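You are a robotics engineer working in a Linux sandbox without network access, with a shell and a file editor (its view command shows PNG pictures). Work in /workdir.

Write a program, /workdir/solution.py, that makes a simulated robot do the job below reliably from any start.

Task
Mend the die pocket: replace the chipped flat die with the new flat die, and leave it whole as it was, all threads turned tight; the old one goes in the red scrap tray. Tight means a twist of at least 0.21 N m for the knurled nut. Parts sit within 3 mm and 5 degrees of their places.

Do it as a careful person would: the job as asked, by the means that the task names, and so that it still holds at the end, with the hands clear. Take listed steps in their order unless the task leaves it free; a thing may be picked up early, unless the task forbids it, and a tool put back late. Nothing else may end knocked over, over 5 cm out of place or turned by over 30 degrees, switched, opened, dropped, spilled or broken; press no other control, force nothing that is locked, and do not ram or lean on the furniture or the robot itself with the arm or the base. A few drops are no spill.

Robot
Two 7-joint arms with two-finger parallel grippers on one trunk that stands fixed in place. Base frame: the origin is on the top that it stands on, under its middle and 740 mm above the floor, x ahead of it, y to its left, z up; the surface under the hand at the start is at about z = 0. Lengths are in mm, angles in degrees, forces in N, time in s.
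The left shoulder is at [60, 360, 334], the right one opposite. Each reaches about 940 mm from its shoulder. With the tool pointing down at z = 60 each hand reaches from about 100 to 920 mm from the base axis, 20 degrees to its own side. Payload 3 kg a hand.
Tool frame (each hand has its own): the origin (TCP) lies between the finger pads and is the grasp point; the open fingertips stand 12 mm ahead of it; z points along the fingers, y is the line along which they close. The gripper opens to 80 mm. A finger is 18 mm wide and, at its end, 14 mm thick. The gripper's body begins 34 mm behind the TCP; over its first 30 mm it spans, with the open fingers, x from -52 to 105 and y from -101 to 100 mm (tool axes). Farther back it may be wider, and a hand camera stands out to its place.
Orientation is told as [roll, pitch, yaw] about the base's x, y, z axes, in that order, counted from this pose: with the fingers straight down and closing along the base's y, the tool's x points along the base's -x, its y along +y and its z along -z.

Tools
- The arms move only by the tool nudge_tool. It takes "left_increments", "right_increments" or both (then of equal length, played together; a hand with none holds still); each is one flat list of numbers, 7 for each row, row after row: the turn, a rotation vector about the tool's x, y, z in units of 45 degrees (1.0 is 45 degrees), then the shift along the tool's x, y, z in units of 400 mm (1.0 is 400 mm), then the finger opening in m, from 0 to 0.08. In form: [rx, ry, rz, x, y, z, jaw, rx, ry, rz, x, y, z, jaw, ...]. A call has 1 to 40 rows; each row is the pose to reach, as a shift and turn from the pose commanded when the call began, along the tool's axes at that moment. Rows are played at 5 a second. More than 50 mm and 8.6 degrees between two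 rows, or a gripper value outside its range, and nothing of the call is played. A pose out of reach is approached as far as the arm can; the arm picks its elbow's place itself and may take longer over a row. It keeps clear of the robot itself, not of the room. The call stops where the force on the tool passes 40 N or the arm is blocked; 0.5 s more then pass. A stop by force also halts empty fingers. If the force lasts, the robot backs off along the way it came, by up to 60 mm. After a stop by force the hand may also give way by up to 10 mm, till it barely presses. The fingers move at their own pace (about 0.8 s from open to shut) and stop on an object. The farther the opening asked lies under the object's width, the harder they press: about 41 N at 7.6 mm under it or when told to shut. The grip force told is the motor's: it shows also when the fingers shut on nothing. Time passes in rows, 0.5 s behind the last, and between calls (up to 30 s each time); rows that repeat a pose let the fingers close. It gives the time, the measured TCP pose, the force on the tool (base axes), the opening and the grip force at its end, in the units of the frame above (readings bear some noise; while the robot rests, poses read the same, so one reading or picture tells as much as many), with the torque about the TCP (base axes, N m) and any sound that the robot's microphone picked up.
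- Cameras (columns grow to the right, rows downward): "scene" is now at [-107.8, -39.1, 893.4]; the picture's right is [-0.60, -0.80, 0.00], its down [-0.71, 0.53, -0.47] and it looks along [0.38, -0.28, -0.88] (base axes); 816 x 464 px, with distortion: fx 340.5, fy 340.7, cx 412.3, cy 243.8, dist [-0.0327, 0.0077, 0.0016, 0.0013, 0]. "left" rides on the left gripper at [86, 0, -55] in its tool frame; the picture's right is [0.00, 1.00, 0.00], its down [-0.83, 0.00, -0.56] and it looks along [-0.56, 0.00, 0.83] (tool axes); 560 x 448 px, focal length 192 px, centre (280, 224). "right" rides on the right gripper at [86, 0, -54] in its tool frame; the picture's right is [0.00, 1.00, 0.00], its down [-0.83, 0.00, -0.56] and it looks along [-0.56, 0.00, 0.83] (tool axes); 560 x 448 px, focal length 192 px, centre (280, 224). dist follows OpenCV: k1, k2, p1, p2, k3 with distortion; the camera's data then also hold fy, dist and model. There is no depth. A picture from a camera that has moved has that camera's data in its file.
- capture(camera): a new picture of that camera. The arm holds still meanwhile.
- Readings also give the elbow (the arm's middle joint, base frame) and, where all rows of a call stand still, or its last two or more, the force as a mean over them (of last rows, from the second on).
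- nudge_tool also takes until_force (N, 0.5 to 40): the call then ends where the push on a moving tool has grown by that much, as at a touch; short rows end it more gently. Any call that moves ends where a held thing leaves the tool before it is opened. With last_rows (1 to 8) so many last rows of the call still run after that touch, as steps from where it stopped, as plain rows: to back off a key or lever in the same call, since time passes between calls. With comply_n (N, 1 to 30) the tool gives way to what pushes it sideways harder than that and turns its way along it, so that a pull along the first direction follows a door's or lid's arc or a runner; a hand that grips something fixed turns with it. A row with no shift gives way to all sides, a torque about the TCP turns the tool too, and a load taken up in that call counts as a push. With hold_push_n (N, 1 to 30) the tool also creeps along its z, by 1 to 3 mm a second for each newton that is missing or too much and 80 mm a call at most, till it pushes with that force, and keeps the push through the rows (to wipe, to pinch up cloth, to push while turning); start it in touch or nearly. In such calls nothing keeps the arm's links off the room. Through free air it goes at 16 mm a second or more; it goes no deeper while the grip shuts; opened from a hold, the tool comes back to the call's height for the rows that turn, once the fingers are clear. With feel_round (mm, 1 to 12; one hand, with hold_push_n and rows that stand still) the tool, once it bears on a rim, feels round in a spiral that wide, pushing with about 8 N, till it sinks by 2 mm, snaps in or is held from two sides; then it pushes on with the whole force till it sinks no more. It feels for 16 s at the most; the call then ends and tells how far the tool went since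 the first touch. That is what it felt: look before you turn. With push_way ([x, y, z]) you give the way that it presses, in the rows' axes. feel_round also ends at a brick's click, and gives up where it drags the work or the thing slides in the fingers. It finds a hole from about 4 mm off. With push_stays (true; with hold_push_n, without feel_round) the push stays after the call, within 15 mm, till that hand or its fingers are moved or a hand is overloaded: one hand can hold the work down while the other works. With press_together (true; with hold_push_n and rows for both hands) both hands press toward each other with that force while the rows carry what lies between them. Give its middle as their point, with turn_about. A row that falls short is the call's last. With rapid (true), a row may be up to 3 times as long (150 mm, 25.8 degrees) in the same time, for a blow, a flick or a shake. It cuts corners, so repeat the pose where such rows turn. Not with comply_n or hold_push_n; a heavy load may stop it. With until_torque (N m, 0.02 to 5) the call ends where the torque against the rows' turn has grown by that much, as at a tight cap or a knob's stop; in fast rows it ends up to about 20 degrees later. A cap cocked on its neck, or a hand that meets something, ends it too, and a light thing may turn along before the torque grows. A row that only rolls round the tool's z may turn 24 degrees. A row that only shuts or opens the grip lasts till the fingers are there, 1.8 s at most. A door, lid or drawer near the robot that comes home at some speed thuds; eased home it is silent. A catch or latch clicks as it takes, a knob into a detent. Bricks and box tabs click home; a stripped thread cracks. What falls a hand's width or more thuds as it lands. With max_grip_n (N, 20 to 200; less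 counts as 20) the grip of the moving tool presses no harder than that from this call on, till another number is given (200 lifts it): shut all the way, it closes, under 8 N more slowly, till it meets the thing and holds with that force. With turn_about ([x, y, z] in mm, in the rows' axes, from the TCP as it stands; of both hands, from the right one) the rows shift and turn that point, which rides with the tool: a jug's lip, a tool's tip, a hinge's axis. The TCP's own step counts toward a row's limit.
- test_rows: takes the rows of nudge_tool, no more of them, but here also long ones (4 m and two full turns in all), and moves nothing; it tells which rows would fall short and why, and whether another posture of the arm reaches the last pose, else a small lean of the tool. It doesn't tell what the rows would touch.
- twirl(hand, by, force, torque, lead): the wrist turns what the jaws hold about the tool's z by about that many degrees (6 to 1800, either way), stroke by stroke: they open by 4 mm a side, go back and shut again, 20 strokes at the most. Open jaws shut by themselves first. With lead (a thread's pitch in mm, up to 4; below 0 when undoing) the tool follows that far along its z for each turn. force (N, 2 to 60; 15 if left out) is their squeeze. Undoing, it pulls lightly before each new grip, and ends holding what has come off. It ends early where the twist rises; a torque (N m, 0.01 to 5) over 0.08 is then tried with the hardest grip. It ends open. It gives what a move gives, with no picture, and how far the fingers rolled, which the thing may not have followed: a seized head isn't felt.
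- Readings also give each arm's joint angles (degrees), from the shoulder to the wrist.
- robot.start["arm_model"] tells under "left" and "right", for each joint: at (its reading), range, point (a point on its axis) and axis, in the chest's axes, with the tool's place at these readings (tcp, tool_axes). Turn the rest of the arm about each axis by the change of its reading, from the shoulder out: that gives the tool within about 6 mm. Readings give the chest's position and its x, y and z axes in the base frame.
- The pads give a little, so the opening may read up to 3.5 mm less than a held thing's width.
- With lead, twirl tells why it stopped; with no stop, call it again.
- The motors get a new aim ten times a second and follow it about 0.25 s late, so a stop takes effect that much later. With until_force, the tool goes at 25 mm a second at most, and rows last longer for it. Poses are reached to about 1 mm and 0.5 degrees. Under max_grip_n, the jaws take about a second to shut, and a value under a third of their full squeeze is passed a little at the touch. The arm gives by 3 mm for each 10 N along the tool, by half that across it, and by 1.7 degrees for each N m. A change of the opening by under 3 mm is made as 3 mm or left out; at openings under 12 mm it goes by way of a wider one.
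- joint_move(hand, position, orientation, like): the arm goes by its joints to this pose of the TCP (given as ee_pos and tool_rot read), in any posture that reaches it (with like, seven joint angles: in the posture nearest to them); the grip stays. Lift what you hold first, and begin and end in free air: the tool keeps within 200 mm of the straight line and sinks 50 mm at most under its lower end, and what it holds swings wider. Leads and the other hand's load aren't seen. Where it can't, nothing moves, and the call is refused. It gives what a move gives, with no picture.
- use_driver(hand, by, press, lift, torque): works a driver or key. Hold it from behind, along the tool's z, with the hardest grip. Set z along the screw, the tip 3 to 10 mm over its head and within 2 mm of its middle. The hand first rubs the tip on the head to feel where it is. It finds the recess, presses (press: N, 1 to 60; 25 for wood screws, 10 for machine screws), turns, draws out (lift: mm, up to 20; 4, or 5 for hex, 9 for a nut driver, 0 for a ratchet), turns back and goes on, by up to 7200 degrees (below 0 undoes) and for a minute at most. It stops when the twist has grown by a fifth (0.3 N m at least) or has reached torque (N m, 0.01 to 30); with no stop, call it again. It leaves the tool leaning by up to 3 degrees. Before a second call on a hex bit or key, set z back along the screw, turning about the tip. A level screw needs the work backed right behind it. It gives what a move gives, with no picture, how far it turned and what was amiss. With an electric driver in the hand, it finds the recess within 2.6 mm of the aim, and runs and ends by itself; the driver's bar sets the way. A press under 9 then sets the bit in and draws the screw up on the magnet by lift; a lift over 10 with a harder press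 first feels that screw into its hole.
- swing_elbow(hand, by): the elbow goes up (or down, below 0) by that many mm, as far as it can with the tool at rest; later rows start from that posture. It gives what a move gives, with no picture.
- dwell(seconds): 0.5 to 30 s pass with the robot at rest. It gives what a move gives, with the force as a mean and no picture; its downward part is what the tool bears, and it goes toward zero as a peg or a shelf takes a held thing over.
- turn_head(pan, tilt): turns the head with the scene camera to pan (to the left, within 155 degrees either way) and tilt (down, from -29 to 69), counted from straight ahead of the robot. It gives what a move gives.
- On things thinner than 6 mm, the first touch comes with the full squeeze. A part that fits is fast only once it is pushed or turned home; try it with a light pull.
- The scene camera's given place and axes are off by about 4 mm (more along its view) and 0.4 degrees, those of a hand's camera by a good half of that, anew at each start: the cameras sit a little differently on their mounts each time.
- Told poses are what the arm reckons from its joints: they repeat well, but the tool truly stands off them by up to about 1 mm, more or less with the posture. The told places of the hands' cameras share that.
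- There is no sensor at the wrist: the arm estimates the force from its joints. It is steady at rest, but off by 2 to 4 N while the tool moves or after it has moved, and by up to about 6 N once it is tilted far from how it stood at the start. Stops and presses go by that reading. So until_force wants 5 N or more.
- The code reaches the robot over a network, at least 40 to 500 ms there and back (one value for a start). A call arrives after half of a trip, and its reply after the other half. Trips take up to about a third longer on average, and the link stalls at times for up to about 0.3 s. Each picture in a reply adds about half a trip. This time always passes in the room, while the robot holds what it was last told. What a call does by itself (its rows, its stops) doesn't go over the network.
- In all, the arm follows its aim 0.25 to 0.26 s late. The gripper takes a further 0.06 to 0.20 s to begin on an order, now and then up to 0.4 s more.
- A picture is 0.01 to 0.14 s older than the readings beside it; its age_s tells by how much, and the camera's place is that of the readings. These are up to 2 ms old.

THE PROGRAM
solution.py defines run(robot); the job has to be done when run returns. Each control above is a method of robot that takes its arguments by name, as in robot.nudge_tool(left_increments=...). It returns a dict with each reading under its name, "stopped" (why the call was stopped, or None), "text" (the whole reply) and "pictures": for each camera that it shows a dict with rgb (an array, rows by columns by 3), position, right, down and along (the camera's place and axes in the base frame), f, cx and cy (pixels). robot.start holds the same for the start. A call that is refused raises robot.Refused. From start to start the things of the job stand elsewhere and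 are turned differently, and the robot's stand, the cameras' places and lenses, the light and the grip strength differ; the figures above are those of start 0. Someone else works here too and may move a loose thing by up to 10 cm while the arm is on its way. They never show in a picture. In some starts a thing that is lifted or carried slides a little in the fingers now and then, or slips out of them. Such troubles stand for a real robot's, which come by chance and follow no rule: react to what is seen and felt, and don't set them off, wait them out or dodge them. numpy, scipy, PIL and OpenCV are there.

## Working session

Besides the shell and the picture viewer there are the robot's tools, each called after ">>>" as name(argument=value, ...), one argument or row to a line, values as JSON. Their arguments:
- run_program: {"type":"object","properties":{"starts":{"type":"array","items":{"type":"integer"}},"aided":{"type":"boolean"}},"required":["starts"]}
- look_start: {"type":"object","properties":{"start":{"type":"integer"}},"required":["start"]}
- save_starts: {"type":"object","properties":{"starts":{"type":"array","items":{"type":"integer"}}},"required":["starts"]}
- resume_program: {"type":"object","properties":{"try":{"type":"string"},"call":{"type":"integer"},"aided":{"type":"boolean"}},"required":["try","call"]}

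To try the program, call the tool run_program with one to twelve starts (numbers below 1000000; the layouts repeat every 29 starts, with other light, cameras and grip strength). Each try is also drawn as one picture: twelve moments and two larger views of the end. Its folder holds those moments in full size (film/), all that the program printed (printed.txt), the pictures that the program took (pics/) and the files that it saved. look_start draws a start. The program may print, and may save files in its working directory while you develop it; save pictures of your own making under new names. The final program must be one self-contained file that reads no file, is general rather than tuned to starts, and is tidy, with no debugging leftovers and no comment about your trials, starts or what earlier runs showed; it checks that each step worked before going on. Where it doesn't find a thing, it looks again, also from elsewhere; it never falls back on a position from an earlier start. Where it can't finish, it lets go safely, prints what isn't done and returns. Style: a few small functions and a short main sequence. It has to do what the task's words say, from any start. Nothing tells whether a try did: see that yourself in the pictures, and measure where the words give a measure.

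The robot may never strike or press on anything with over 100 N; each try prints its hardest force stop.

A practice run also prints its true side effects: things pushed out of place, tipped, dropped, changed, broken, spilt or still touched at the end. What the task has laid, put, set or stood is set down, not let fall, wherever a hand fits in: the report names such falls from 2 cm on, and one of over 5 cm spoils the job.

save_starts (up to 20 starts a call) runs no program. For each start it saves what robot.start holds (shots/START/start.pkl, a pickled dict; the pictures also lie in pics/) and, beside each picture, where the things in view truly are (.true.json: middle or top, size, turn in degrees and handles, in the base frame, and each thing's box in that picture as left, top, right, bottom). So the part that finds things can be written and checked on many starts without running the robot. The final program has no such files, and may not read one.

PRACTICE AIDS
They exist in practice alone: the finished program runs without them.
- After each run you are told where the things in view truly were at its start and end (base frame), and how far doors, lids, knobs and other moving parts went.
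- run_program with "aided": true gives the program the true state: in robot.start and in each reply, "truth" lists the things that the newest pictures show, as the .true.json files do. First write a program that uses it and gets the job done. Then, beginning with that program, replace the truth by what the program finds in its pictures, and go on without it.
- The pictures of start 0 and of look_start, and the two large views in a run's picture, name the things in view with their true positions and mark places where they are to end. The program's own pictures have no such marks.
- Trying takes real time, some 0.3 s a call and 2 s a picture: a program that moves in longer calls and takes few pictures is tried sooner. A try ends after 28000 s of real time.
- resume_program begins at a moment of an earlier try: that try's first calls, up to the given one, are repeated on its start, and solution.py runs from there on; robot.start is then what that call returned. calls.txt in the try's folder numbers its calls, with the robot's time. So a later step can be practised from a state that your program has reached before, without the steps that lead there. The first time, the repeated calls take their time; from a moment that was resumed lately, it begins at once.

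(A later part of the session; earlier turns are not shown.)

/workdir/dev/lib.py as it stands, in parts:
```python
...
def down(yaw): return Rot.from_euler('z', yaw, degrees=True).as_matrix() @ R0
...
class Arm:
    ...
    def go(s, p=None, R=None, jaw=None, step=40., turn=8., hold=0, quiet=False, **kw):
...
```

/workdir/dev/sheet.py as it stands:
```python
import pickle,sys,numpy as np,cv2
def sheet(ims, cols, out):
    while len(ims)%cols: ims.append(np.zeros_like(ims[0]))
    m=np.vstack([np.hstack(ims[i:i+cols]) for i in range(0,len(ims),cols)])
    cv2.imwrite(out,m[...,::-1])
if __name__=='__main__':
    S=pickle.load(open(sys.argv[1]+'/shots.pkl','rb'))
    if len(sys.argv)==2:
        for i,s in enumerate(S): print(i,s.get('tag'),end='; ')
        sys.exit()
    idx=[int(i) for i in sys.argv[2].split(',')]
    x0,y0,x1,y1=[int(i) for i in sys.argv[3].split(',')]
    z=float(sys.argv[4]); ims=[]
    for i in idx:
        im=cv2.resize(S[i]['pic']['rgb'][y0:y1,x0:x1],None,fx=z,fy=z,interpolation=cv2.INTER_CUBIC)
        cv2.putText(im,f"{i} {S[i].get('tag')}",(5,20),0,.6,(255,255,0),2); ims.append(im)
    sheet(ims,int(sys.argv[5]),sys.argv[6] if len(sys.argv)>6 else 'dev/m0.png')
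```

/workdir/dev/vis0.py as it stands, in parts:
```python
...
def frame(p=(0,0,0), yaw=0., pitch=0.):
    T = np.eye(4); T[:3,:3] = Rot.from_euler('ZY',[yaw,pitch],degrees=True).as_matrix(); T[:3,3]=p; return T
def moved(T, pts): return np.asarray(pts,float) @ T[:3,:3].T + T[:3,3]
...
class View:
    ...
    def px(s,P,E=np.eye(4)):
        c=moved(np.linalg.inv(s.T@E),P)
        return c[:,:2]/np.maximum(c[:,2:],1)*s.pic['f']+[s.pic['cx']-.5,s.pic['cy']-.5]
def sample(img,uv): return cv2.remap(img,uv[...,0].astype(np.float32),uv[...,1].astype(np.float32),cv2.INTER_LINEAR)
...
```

View /workdir/dev/m0.png

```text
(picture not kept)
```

```bash
cd /workdir && ls runs | tail -12 && sed -i 's/s.jaw = robot.start\[hand+._finger_gap.\]/s.jaw = min(80., robot.start[hand+"_finger_gap"])/' dev/lib.py && grep -n "s.jaw = min" dev/lib.py && cat > solution.py <<'E'
import sys; sys.path.insert(0, '/workdir/dev')
from lib import *
def run(robot):
    L, A = Arm(robot, 'left'), Arm(robot, 'right')
    for arm, k in ((A, -1), (L, 1)):
        arm.go([*arm.p[:2], 400], quiet=True)
        arm.go([400, 680*k, 400], down(45*k), quiet=True)
        r = arm.go([60, 840*k, 400], down(90*k), quiet=True)
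        print(r['stopped'], arm.p, 'reach' in r['text'])
    robot.turn_head(pan=0, tilt=66)
    r = robot.capture(camera='scene')
    pickle.dump(dict(pic=r['pictures']['scene'], truth=r['truth']), open('scene.pkl', 'wb'))
E
```

```text
010_start2
011_start2
012_start2
013_start28
014_start19
014_start2
014_start20
014_start21
014_start24
014_start26
014_start6
014_start9
13:        s.jaw = min(80., robot.start[hand+"_finger_gap"])
```

>>> run_program(
  starts=[0,4,5,7,9,11,14,17,19,22,24,28],
  aided=true,
)

```text
start 0: the program ran to its end; ended at 16 s after 8 calls; force stops 0; side effects: none; picture: runs/015_start0/film.png
truly, at the start (base frame, mm): die pocket middle [224.0, -115.0, 37.0], turned -142.0 degrees; flat die middle [226.0, -327.0, 17.0], turned -12.0 degrees; die clamp middle [260.0, -108.0, 56.0], turned -142.0 degrees; die clamp middle [208.0, -149.0, 56.0], turned -142.0 degrees; knurled nut middle [259.0, -107.0, 70.0], turned -142.0 degrees; knurled nut middle [208.0, -148.0, 70.0], turned -142.0 degrees; chipped flat die middle [220.0, -110.0, 33.0], turned -142.0 degrees; red scrap tray top [400.0, 80.0, 4.0], turned -90.0 degrees; leaflet middle [642.0, -68.0, 133.0], turned -95.0 degrees; job card middle [660.0, 270.0, 0.0], turned -103.0 degrees; scrap tray middle [400.0, 80.0, 15.0], turned -90.0 degrees
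truly, at the end (base frame, mm): die pocket middle [224.0, -115.0, 37.0], turned -142.0 degrees; flat die middle [226.0, -327.0, 17.0], turned -12.0 degrees; die clamp middle [260.0, -108.0, 56.0], turned -142.0 degrees; die clamp middle [208.0, -149.0, 56.0], turned -142.0 degrees; knurled nut middle [259.0, -107.0, 70.0], turned -142.0 degrees; knurled nut middle [208.0, -148.0, 70.0], turned -142.0 degrees; chipped flat die middle [220.0, -110.0, 33.0], turned -142.0 degrees; red scrap tray top [400.0, 80.0, 4.0], turned -90.0 degrees
None [  59.2 -838.5  399.1] False
None [ 59.3 839.2 398.4] False

start 4: the program ran to its end; ended at 17 s after 8 calls; force stops 0; side effects: none; picture: runs/015_start4/film.png
truly, at the start (base frame, mm): die pocket middle [167.0, -51.0, 37.0], turned -137.0 degrees; flat die middle [159.0, -226.0, 17.0], turned -85.0 degrees; die clamp middle [202.0, -40.0, 56.0], turned -137.0 degrees; die clamp middle [154.0, -86.0, 56.0], turned -137.0 degrees; knurled nut middle [202.0, -40.0, 70.0], turned -137.0 degrees; knurled nut middle [154.0, -85.0, 70.0], turned -137.0 degrees; chipped flat die middle [162.0, -46.0, 33.0], turned -137.0 degrees; red scrap tray top [350.0, 180.0, 4.0], turned -90.0 degrees; leaflet middle [533.0, -59.0, 133.0], turned -86.0 degrees; scrap tray middle [350.0, 180.0, 15.0], turned -90.0 degrees; job card middle [610.0, 370.0, 0.0], turned -103.0 degrees
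truly, at the end (base frame, mm): die pocket middle [167.0, -51.0, 37.0], turned -137.0 degrees; flat die middle [159.0, -226.0, 17.0], turned -85.0 degrees; die clamp middle [202.0, -40.0, 56.0], turned -137.0 degrees; die clamp middle [154.0, -86.0, 56.0], turned -137.0 degrees; knurled nut middle [202.0, -40.0, 70.0], turned -137.0 degrees; knurled nut middle [154.0, -85.0, 70.0], turned -137.0 degrees; chipped flat die middle [162.0, -46.0, 33.0], turned -137.0 degrees; red scrap tray top [350.0, 180.0, 4.0], turned -90.0 degrees
None [  61.8 -838.9  400.5] False
None [ 60.  840.9 400.6] False

start 5: the program ran to its end; ended at 17 s after 8 calls; force stops 0; side effects: none; picture: runs/015_start5/film.png
truly, at the start (base frame, mm): die pocket middle [330.0, -93.0, 37.0], turned 132.0 degrees; flat die middle [264.0, 75.0, 17.0], turned 102.0 degrees; die clamp middle [340.0, -129.0, 56.0], turned 132.0 degrees; die clamp middle [296.0, -80.0, 56.0], turned 132.0 degrees; knurled nut middle [340.0, -128.0, 70.0], turned 132.0 degrees; knurled nut middle [296.0, -79.0, 70.0], turned 132.0 degrees; chipped flat die middle [335.0, -89.0, 33.0], turned 132.0 degrees; red scrap tray top [114.0, -132.0, 4.0], turned -75.0 degrees
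truly, at the end (base frame, mm): die pocket middle [330.0, -93.0, 37.0], turned 132.0 degrees; flat die middle [264.0, 75.0, 17.0], turned 102.0 degrees; die clamp middle [340.0, -129.0, 56.0], turned 132.0 degrees; die clamp middle [296.0, -80.0, 56.0], turned 132.0 degrees; knurled nut middle [340.0, -128.0, 70.0], turned 132.0 degrees; knurled nut middle [296.0, -79.0, 70.0], turned 132.0 degrees; chipped flat die middle [335.0, -89.0, 33.0], turned 132.0 degrees; red scrap tray top [114.0, -132.0, 4.0], turned -75.0 degrees
None [  59.9 -840.1  399.4] False
None [ 61.7 839.7 398.9] False

start 7: the program ran to its end; ended at 16 s after 8 calls; force stops 0; side effects: none; picture: runs/015_start7/film.png
truly, at the start (base frame, mm): die pocket middle [266.0, -118.0, 37.0], turned -128.0 degrees; flat die middle [66.0, -168.0, 17.0], turned 118.0 degrees; die clamp middle [300.0, -103.0, 56.0], turned -128.0 degrees; die clamp middle [260.0, -155.0, 56.0], turned -128.0 degrees; knurled nut middle [299.0, -102.0, 70.0], turned -128.0 degrees; knurled nut middle [259.0, -154.0, 70.0], turned -128.0 degrees; chipped flat die middle [262.0, -115.0, 33.0], turned -128.0 degrees; red scrap tray top [300.0, 130.0, 4.0], turned -90.0 degrees; leaflet middle [552.0, -33.0, 133.0], turned -89.0 degrees; leaflet middle [841.0, -120.0, 133.0], turned 90.0 degrees; job card middle [560.0, 320.0, 0.0], turned -103.0 degrees; scrap tray middle [300.0, 130.0, 15.0], turned -90.0 degrees
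truly, at the end (base frame, mm): die pocket middle [266.0, -118.0, 37.0], turned -128.0 degrees; flat die middle [66.0, -168.0, 17.0], turned 118.0 degrees; die clamp middle [300.0, -103.0, 56.0], turned -128.0 degrees; die clamp middle [260.0, -155.0, 56.0], turned -128.0 degrees; knurled nut middle [299.0, -102.0, 70.0], turned -128.0 degrees; knurled nut middle [259.0, -154.0, 70.0], turned -128.0 degrees; chipped flat die middle [262.0, -115.0, 33.0], turned -128.0 degrees; red scrap tray top [300.0, 130.0, 4.0], turned -90.0 degrees
None [  58.7 -837.8  400.9] False
None [ 61.1 839.  398.6] False

start 9: the program ran to its end; ended at 17 s after 8 calls; force stops 0; side effects: none; picture: runs/015_start9/film.png
truly, at the start (base frame, mm): die pocket middle [97.0, -150.0, 37.0], turned -72.0 degrees; flat die middle [409.0, -42.0, 17.0], turned -10.0 degrees; die clamp middle [103.0, -114.0, 56.0], turned -72.0 degrees; die clamp middle [123.0, -176.0, 56.0], turned -72.0 degrees; knurled nut middle [102.0, -114.0, 70.0], turned -72.0 degrees; knurled nut middle [122.0, -177.0, 70.0], turned -72.0 degrees; chipped flat die middle [91.0, -152.0, 33.0], turned -72.0 degrees; red scrap tray top [400.0, 180.0, 4.0], turned -90.0 degrees; leaflet middle [622.0, -110.0, 133.0], turned -94.0 degrees
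truly, at the end (base frame, mm): die pocket middle [97.0, -150.0, 37.0], turned -72.0 degrees; flat die middle [409.0, -42.0, 17.0], turned -10.0 degrees; die clamp middle [103.0, -114.0, 56.0], turned -72.0 degrees; die clamp middle [123.0, -176.0, 56.0], turned -72.0 degrees; knurled nut middle [102.0, -114.0, 70.0], turned -72.0 degrees; knurled nut middle [122.0, -177.0, 70.0], turned -72.0 degrees; chipped flat die middle [91.0, -152.0, 33.0], turned -72.0 degrees; red scrap tray top [400.0, 180.0, 4.0], turned -90.0 degrees
None [  62.3 -840.7  399.4] False
None [ 59.7 839.1 400.1] False

start 11: the program ran to its end; ended at 16 s after 8 calls; force stops 0; side effects: none; picture: runs/015_start11/film.png
truly, at the start (base frame, mm): die pocket middle [302.0, -134.0, 37.0], turned -75.0 degrees; flat die middle [146.0, -248.0, 17.0], turned -171.0 degrees; die clamp middle [310.0, -97.0, 56.0], turned -75.0 degrees; die clamp middle [326.0, -161.0, 56.0], turned -75.0 degrees; knurled nut middle [309.0, -98.0, 70.0], turned -75.0 degrees; knurled nut middle [326.0, -161.0, 70.0], turned -75.0 degrees; chipped flat die middle [296.0, -135.0, 33.0], turned -75.0 degrees; red scrap tray top [400.0, 180.0, 4.0], turned -90.0 degrees; leaflet middle [600.0, -98.0, 133.0], turned -92.0 degrees; job card middle [660.0, 370.0, 0.0], turned -103.0 degrees; job card middle [920.0, -510.0, 0.0], turned 77.0 degrees; scrap tray middle [400.0, 180.0, 15.0], turned -90.0 degrees; leaflet middle [941.0, -70.0, 133.0], turned 90.0 degrees
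truly, at the end (base frame, mm): die pocket middle [302.0, -134.0, 37.0], turned -75.0 degrees; flat die middle [146.0, -248.0, 17.0], turned -171.0 degrees; die clamp middle [310.0, -97.0, 56.0], turned -75.0 degrees; die clamp middle [326.0, -161.0, 56.0], turned -75.0 degrees; knurled nut middle [309.0, -98.0, 70.0], turned -75.0 degrees; knurled nut middle [326.0, -161.0, 70.0], turned -75.0 degrees; chipped flat die middle [296.0, -135.0, 33.0], turned -75.0 degrees; red scrap tray top [400.0, 180.0, 4.0], turned -90.0 degrees
None [  60.9 -839.8  400.7] False
None [ 60.6 840.6 398.8] False

start 14: the program ran to its end; ended at 17 s after 8 calls; force stops 0; side effects: none; picture: runs/015_start14/film.png
truly, at the start (base frame, mm): die pocket middle [276.0, 0.0, 37.0], turned -138.0 degrees; flat die middle [187.0, -292.0, 17.0], turned 127.0 degrees; die clamp middle [311.0, 10.0, 56.0], turned -138.0 degrees; die clamp middle [263.0, -35.0, 56.0], turned -138.0 degrees; knurled nut middle [311.0, 11.0, 70.0], turned -138.0 degrees; knurled nut middle [262.0, -34.0, 70.0], turned -138.0 degrees; chipped flat die middle [272.0, 5.0, 33.0], turned -138.0 degrees; red scrap tray top [400.0, 180.0, 4.0], turned -90.0 degrees; job card middle [660.0, 370.0, 0.0], turned -103.0 degrees; leaflet middle [591.0, 64.0, 133.0], turned -98.0 degrees; scrap tray middle [400.0, 180.0, 15.0], turned -90.0 degrees
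truly, at the end (base frame, mm): die pocket middle [276.0, 0.0, 37.0], turned -138.0 degrees; flat die middle [187.0, -292.0, 17.0], turned 127.0 degrees; die clamp middle [311.0, 10.0, 56.0], turned -138.0 degrees; die clamp middle [263.0, -35.0, 56.0], turned -138.0 degrees; knurled nut middle [311.0, 11.0, 70.0], turned -138.0 degrees; knurled nut middle [262.0, -34.0, 70.0], turned -138.0 degrees; chipped flat die middle [272.0, 5.0, 33.0], turned -138.0 degrees; red scrap tray top [400.0, 180.0, 4.0], turned -90.0 degrees
None [  59.1 -840.8  399.9] False
None [ 59.3 838.1 401.5] False

start 17: the program ran to its end; ended at 18 s after 8 calls; force stops 0; side effects: none; picture: runs/015_start17/film.png
truly, at the start (base frame, mm): die pocket middle [466.0, -286.0, 37.0], turned -82.0 degrees; flat die middle [237.0, -194.0, 17.0], turned 2.0 degrees; die clamp middle [478.0, -251.0, 56.0], turned -82.0 degrees; die clamp middle [487.0, -316.0, 56.0], turned -82.0 degrees; knurled nut middle [477.0, -251.0, 70.0], turned -82.0 degrees; knurled nut middle [486.0, -316.0, 70.0], turned -82.0 degrees; chipped flat die middle [460.0, -287.0, 33.0], turned -82.0 degrees; red scrap tray top [278.0, -46.0, 4.0], turned -138.0 degrees; leaflet middle [647.0, -124.0, 133.0], turned -91.0 degrees; scrap tray middle [278.0, -46.0, 15.0], turned -138.0 degrees
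truly, at the end (base frame, mm): die pocket middle [466.0, -286.0, 37.0], turned -82.0 degrees; flat die middle [237.0, -194.0, 17.0], turned 2.0 degrees; die clamp middle [478.0, -251.0, 56.0], turned -82.0 degrees; die clamp middle [487.0, -316.0, 56.0], turned -82.0 degrees; knurled nut middle [477.0, -251.0, 70.0], turned -82.0 degrees; knurled nut middle [486.0, -316.0, 70.0], turned -82.0 degrees; chipped flat die middle [460.0, -287.0, 33.0], turned -82.0 degrees; red scrap tray top [278.0, -46.0, 4.0], turned -138.0 degrees
None [  60.1 -838.9  400. ] False
None [ 59.4 838.2 401.1] False

start 19: the program ran to its end; ended at 19 s after 8 calls; force stops 0; side effects: none; picture: runs/015_start19/film.png
truly, at the start (base frame, mm): die pocket middle [438.0, -118.0, 37.0], turned -147.0 degrees; flat die middle [287.0, -205.0, 17.0], turned -156.0 degrees; die clamp middle [475.0, -114.0, 56.0], turned -147.0 degrees; die clamp middle [420.0, -150.0, 56.0], turned -147.0 degrees; knurled nut middle [475.0, -113.0, 70.0], turned -147.0 degrees; knurled nut middle [419.0, -150.0, 70.0], turned -147.0 degrees; chipped flat die middle [435.0, -113.0, 33.0], turned -147.0 degrees; red scrap tray top [400.0, 130.0, 4.0], turned -90.0 degrees; leaflet middle [644.0, -44.0, 133.0], turned -89.0 degrees; scrap tray middle [400.0, 130.0, 15.0], turned -90.0 degrees; job card middle [660.0, 320.0, 0.0], turned -103.0 degrees
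truly, at the end (base frame, mm): die pocket middle [438.0, -118.0, 37.0], turned -147.0 degrees; flat die middle [287.0, -205.0, 17.0], turned -156.0 degrees; die clamp middle [475.0, -114.0, 56.0], turned -147.0 degrees; die clamp middle [420.0, -150.0, 56.0], turned -147.0 degrees; knurled nut middle [475.0, -113.0, 70.0], turned -147.0 degrees; knurled nut middle [419.0, -150.0, 70.0], turned -147.0 degrees; chipped flat die middle [435.0, -113.0, 33.0], turned -147.0 degrees; red scrap tray top [400.0, 130.0, 4.0], turned -90.0 degrees
None [  59.2 -838.8  398.4] False
None [ 59.2 839.9 401.2] False

start 22: the program ran to its end; ended at 18 s after 8 calls; force stops 0; side effects: none; picture: runs/015_start22/film.png
truly, at the start (base frame, mm): die pocket middle [215.0, -186.0, 37.0], turned -95.0 degrees; flat die middle [324.0, -475.0, 17.0], turned -77.0 degrees; die clamp middle [234.0, -154.0, 56.0], turned -95.0 degrees; die clamp middle [229.0, -220.0, 56.0], turned -95.0 degrees; knurled nut middle [233.0, -154.0, 70.0], turned -95.0 degrees; knurled nut middle [228.0, -220.0, 70.0], turned -95.0 degrees; chipped flat die middle [209.0, -185.0, 33.0], turned -95.0 degrees; red scrap tray top [400.0, 80.0, 4.0], turned -90.0 degrees; leaflet middle [571.0, -137.0, 133.0], turned -91.0 degrees; scrap tray middle [400.0, 80.0, 15.0], turned -90.0 degrees
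truly, at the end (base frame, mm): die pocket middle [215.0, -186.0, 37.0], turned -95.0 degrees; flat die middle [324.0, -475.0, 17.0], turned -77.0 degrees; die clamp middle [234.0, -154.0, 56.0], turned -95.0 degrees; die clamp middle [229.0, -220.0, 56.0], turned -95.0 degrees; knurled nut middle [233.0, -154.0, 70.0], turned -95.0 degrees; knurled nut middle [228.0, -220.0, 70.0], turned -95.0 degrees; chipped flat die middle [209.0, -185.0, 33.0], turned -95.0 degrees; red scrap tray top [400.0, 80.0, 4.0], turned -90.0 degrees
None [  59.4 -839.   399.2] False
None [ 60.  838.5 401.6] False

start 24: the program ran to its end; ended at 17 s after 8 calls; force stops 0; side effects: none; picture: runs/015_start24/film.png
truly, at the start (base frame, mm): die pocket middle [89.0, -133.0, 37.0], turned -95.0 degrees; flat die middle [333.0, -121.0, 17.0], turned -157.0 degrees; die clamp middle [109.0, -102.0, 56.0], turned -95.0 degrees; die clamp middle [102.0, -168.0, 56.0], turned -95.0 degrees; knurled nut middle [108.0, -102.0, 70.0], turned -95.0 degrees; knurled nut middle [101.0, -168.0, 70.0], turned -95.0 degrees; chipped flat die middle [83.0, -133.0, 33.0], turned -95.0 degrees; red scrap tray top [350.0, 130.0, 4.0], turned -90.0 degrees; leaflet middle [548.0, -12.0, 133.0], turned -96.0 degrees; scrap tray middle [350.0, 130.0, 15.0], turned -90.0 degrees; leaflet middle [891.0, -120.0, 133.0], turned 90.0 degrees
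truly, at the end (base frame, mm): die pocket middle [89.0, -133.0, 37.0], turned -95.0 degrees; flat die middle [333.0, -121.0, 17.0], turned -157.0 degrees; die clamp middle [109.0, -102.0, 56.0], turned -95.0 degrees; die clamp middle [102.0, -168.0, 56.0], turned -95.0 degrees; knurled nut middle [108.0, -102.0, 70.0], turned -95.0 degrees; knurled nut middle [101.0, -168.0, 70.0], turned -95.0 degrees; chipped flat die middle [83.0, -133.0, 33.0], turned -95.0 degrees; red scrap tray top [350.0, 130.0, 4.0], turned -90.0 degrees
None [  60.5 -839.2  399. ] False
None [ 59.  838.2 400.5] False

start 28: the program ran to its end; ended at 18 s after 8 calls; force stops 0; side effects: none; picture: runs/015_start28/film.png
truly, at the start (base frame, mm): die pocket middle [181.0, -90.0, 37.0], turned -121.0 degrees; flat die middle [65.0, -240.0, 17.0], turned -20.0 degrees; die clamp middle [212.0, -70.0, 56.0], turned -121.0 degrees; die clamp middle [178.0, -127.0, 56.0], turned -121.0 degrees; knurled nut middle [211.0, -70.0, 70.0], turned -121.0 degrees; knurled nut middle [178.0, -127.0, 70.0], turned -121.0 degrees; chipped flat die middle [175.0, -87.0, 33.0], turned -121.0 degrees; red scrap tray top [300.0, 130.0, 4.0], turned -90.0 degrees; leaflet middle [543.0, -13.0, 133.0], turned -95.0 degrees; leaflet middle [841.0, -120.0, 133.0], turned 90.0 degrees; job card middle [820.0, -560.0, 0.0], turned 77.0 degrees; job card middle [560.0, 320.0, 0.0], turned -103.0 degrees; scrap tray middle [300.0, 130.0, 15.0], turned -90.0 degrees
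truly, at the end (base frame, mm): die pocket middle [181.0, -90.0, 37.0], turned -121.0 degrees; flat die middle [65.0, -240.0, 17.0], turned -20.0 degrees; die clamp middle [212.0, -70.0, 56.0], turned -121.0 degrees; die clamp middle [178.0, -127.0, 56.0], turned -121.0 degrees; knurled nut middle [211.0, -70.0, 70.0], turned -121.0 degrees; knurled nut middle [178.0, -127.0, 70.0], turned -121.0 degrees; chipped flat die middle [175.0, -87.0, 33.0], turned -121.0 degrees; red scrap tray top [300.0, 130.0, 4.0], turned -90.0 degrees
None [  58.7 -839.2  399.4] False
None [ 60.3 840.  400.8] False
```

```bash
cd /workdir && cat > dev/cls.py <<'E'
import pickle,numpy as np,cv2,sys
sys.path.insert(0,'dev')
from sheet import sheet
WOOD, BLUE, RED, YELLOW, GREY, DARK = range(6)
def classify(rgb):
    img = cv2.GaussianBlur(rgb.astype(np.float32), (0, 0), .7) + 4
    tint = np.log(img[..., [0, 2]] / img[..., 1:2])
    wood = np.median(img[np.linalg.norm(tint - [.21, -.33], axis=2) < .17], axis=0)
    red, blue = np.moveaxis(tint - np.log(wood[[0, 2]] / wood[1]) + [.21, -.33], 2, 0)
    light = img[..., 1] / wood[1]
    return np.select([blue - red > .4, (red > .55) & (blue > -.4), blue < -.72, red - blue > .3, light > .52],
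                     [BLUE, RED, YELLOW, WOOD, GREY], DARK)
PAL=np.uint8([(150,110,70),(0,80,255),(255,0,0),(255,255,0),(220,220,220),(0,0,0)])
if __name__=='__main__':
    S=pickle.load(open('runs/008_start2/shots.pkl','rb')); T=pickle.load(open('runs/009_start2/shots.pkl','rb'))
    P=[S[i]['pic']['rgb'] for i in (3,7,16,33,21)]+[T[i]['pic']['rgb'] for i in (5,)]
    P=[p[60:390,90:470] for p in P]; C=[PAL[classify(p)][60:390,90:470] for p in [S[i]['pic']['rgb'] for i in (3,7,16,33,21)]+[T[5]['pic']['rgb']]]
    Q=[pickle.load(open(f'runs/015_start{i}/scene.pkl','rb'))['pic']['rgb'] for i in (0,5,22,28)]
    P+=[q[70:400,230:610] for q in Q]; C+=[PAL[classify(q)][70:400,230:610] for q in Q]
    sheet(P[:5]+C[:5]+P[5:]+C[5:],5,'dev/m0.png')
E
python dev/cls.py
```

```text
(no output)
```

View /workdir/dev/m0.png

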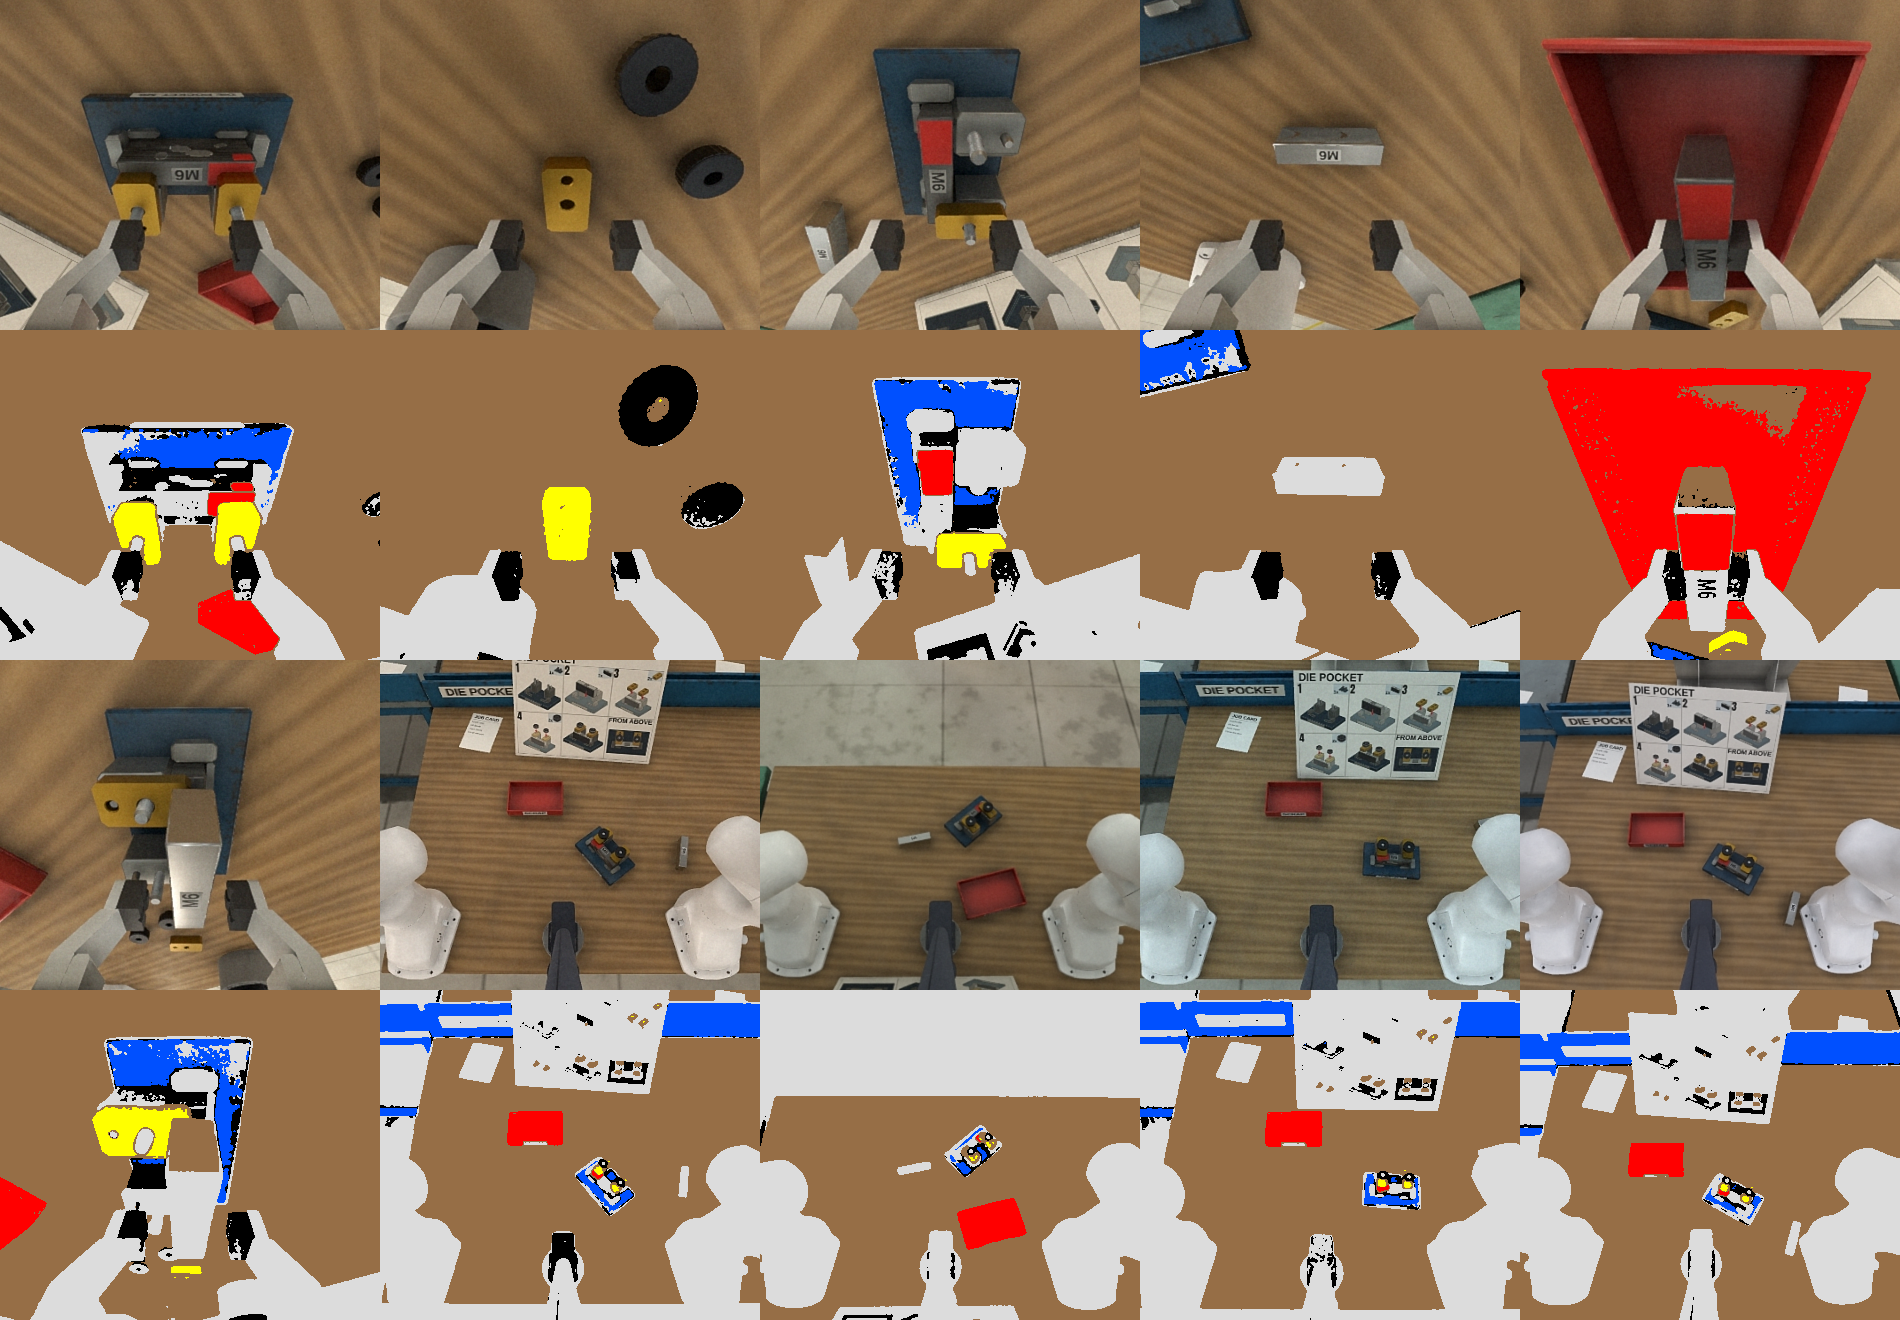

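```bash
cd /workdir && cat > dev/stats.py <<'E'
import pickle,numpy as np,cv2,sys,glob
sys.path.insert(0,'dev')
from vis0 import *
def feats(rgb):
    img = cv2.GaussianBlur(rgb.astype(np.float32), (0, 0), .7) + 4
    tint = np.log(img[..., [0, 2]] / img[..., 1:2])
    wood = np.median(img[np.linalg.norm(tint - [.21, -.33], axis=2) < .17], axis=0)
    red, blue = np.moveaxis(tint - np.log(wood[[0, 2]] / wood[1]) + [.21, -.33], 2, 0)
    return np.dstack([red,blue,blue-red,img[..., 1] / wood[1]]).astype(np.float32)
acc={}
def add(k,v,F,T,P):
    uv=v.px(moved(T,P)); ok=(sample(v.free,uv[None])[0]>0)
    if np.linalg.norm(v.T[:3,3]-T[:3,3])>380: return
    acc.setdefault(k,[]).append(sample(F,uv[None])[0][ok])
g=lambda xs,ys,z: np.array([(x,y,z) for x in xs for y in ys],float)
for f in glob.glob('runs/0*/shots.pkl'):
    for s in pickle.load(open(f,'rb')):
        if not s.get('truth') or s['p'][2]<100 or s.get('gap',80)<50: continue
        v=View(s['pic'],s.get('gap',80)); F=feats(s['pic']['rgb'])
        for t in s['truth']:
            if 'centre' not in t or t['tilt']: continue
            T=frame(t['centre'],t['yaw']); n=t['name']
            if n=='die pocket':
                e=moved(np.linalg.inv(T),v.T[:3,3])
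                if e[1]<0: add('base',v,F,T,g(range(-60,61,10),(-40,-33),-21))
                add('base',v,F,T,g([np.sign(e[0])*68],range(-38,39,8),-21))
                add('stop',v,F,T,g([np.sign(e[0])*53],range(-18,-2,4),-6))
            if n=='flat die': add('new',v,F,T,g(range(-40,41,8),(-5,5),17))
            if n=='chipped flat die' and t['centre'][2]>30: add('old',v,F,T,g((-16,16,14),(-5,0,5),17))
            if n=='knurled nut':
                a=np.arange(12)*np.pi/6; add('nut',v,F,T,np.c_[9.5*np.cos(a),9.5*np.sin(a),8+0*a])
            if n=='die clamp': add('clamp',v,F,T,g((-8,8),(-20,20),6))
            if n=='scrap tray': add('tray',v,F,T,g(range(-60,61,20),(-30,0,30),12))
        add('wood',v,F,frame((*s['p'][:2],0)),g(range(-150,151,30),range(-150,151,30),0))
np.set_printoptions(suppress=True,precision=2,linewidth=200)
for k,a in acc.items():
    a=np.vstack(a); print(k.ljust(6),len(a),*[n+str(np.percentile(a[:,i],[3,15,50,85,97])) for i,n in enumerate(('red','blue','b-r','light'))])
E
python dev/stats.py
```

```text
base   584 red[-0.45 -0.35 -0.26 -0.19 -0.13] blue[0.1  0.13 0.17 0.21 0.24] b-r[0.23 0.32 0.44 0.56 0.69] light[0.46 0.51 0.57 0.62 0.66]
stop   121 red[-0.06 -0.04 -0.03 -0.02 -0.01] blue[-0.06 -0.04 -0.02 -0.    0.03] b-r[-0.04 -0.02  0.01  0.04  0.08] light[0.31 0.6  0.91 1.11 1.22]
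clamp  375 red[-0.05 -0.    0.23  0.25  0.26] blue[-1.09 -1.05 -0.88 -0.02  0.07] b-r[-1.35 -1.29 -1.11 -0.03  0.11] light[0.36 0.46 0.92 1.17 1.45]
nut    1060 red[-0.07 -0.06 -0.04  0.01  0.15] blue[-0.2  -0.03  0.05  0.07  0.09] b-r[-0.35 -0.04  0.08  0.12  0.15] light[0.31 0.36 0.42 0.5  1.46]
old    381 red[-0.06 -0.04 -0.02  0.29  1.12] blue[-0.17 -0.05 -0.01  0.02  0.06] b-r[-1.22 -0.33  0.    0.06  0.09] light[0.32 0.44 0.72 0.91 1.49]
wood   6381 red[-0.21  0.03  0.21  0.22  0.23] blue[-0.37 -0.35 -0.33 -0.07  0.15] b-r[-0.6  -0.57 -0.53 -0.09  0.36] light[0.37 0.74 0.98 1.1  1.69]
new    972 red[-0.04 -0.03 -0.02 -0.    0.  ] blue[-0.03 -0.02 -0.01  0.01  0.03] b-r[-0.03 -0.02  0.01  0.04  0.07] light[1.13 1.29 1.58 1.91 2.07]
tray   65 red[0.75 0.81 0.91 1.29 1.45] blue[-0.23 -0.18 -0.07 -0.05 -0.04] b-r[-1.66 -1.47 -0.98 -0.87 -0.8 ] light[0.16 0.24 0.49 0.64 0.68]
```

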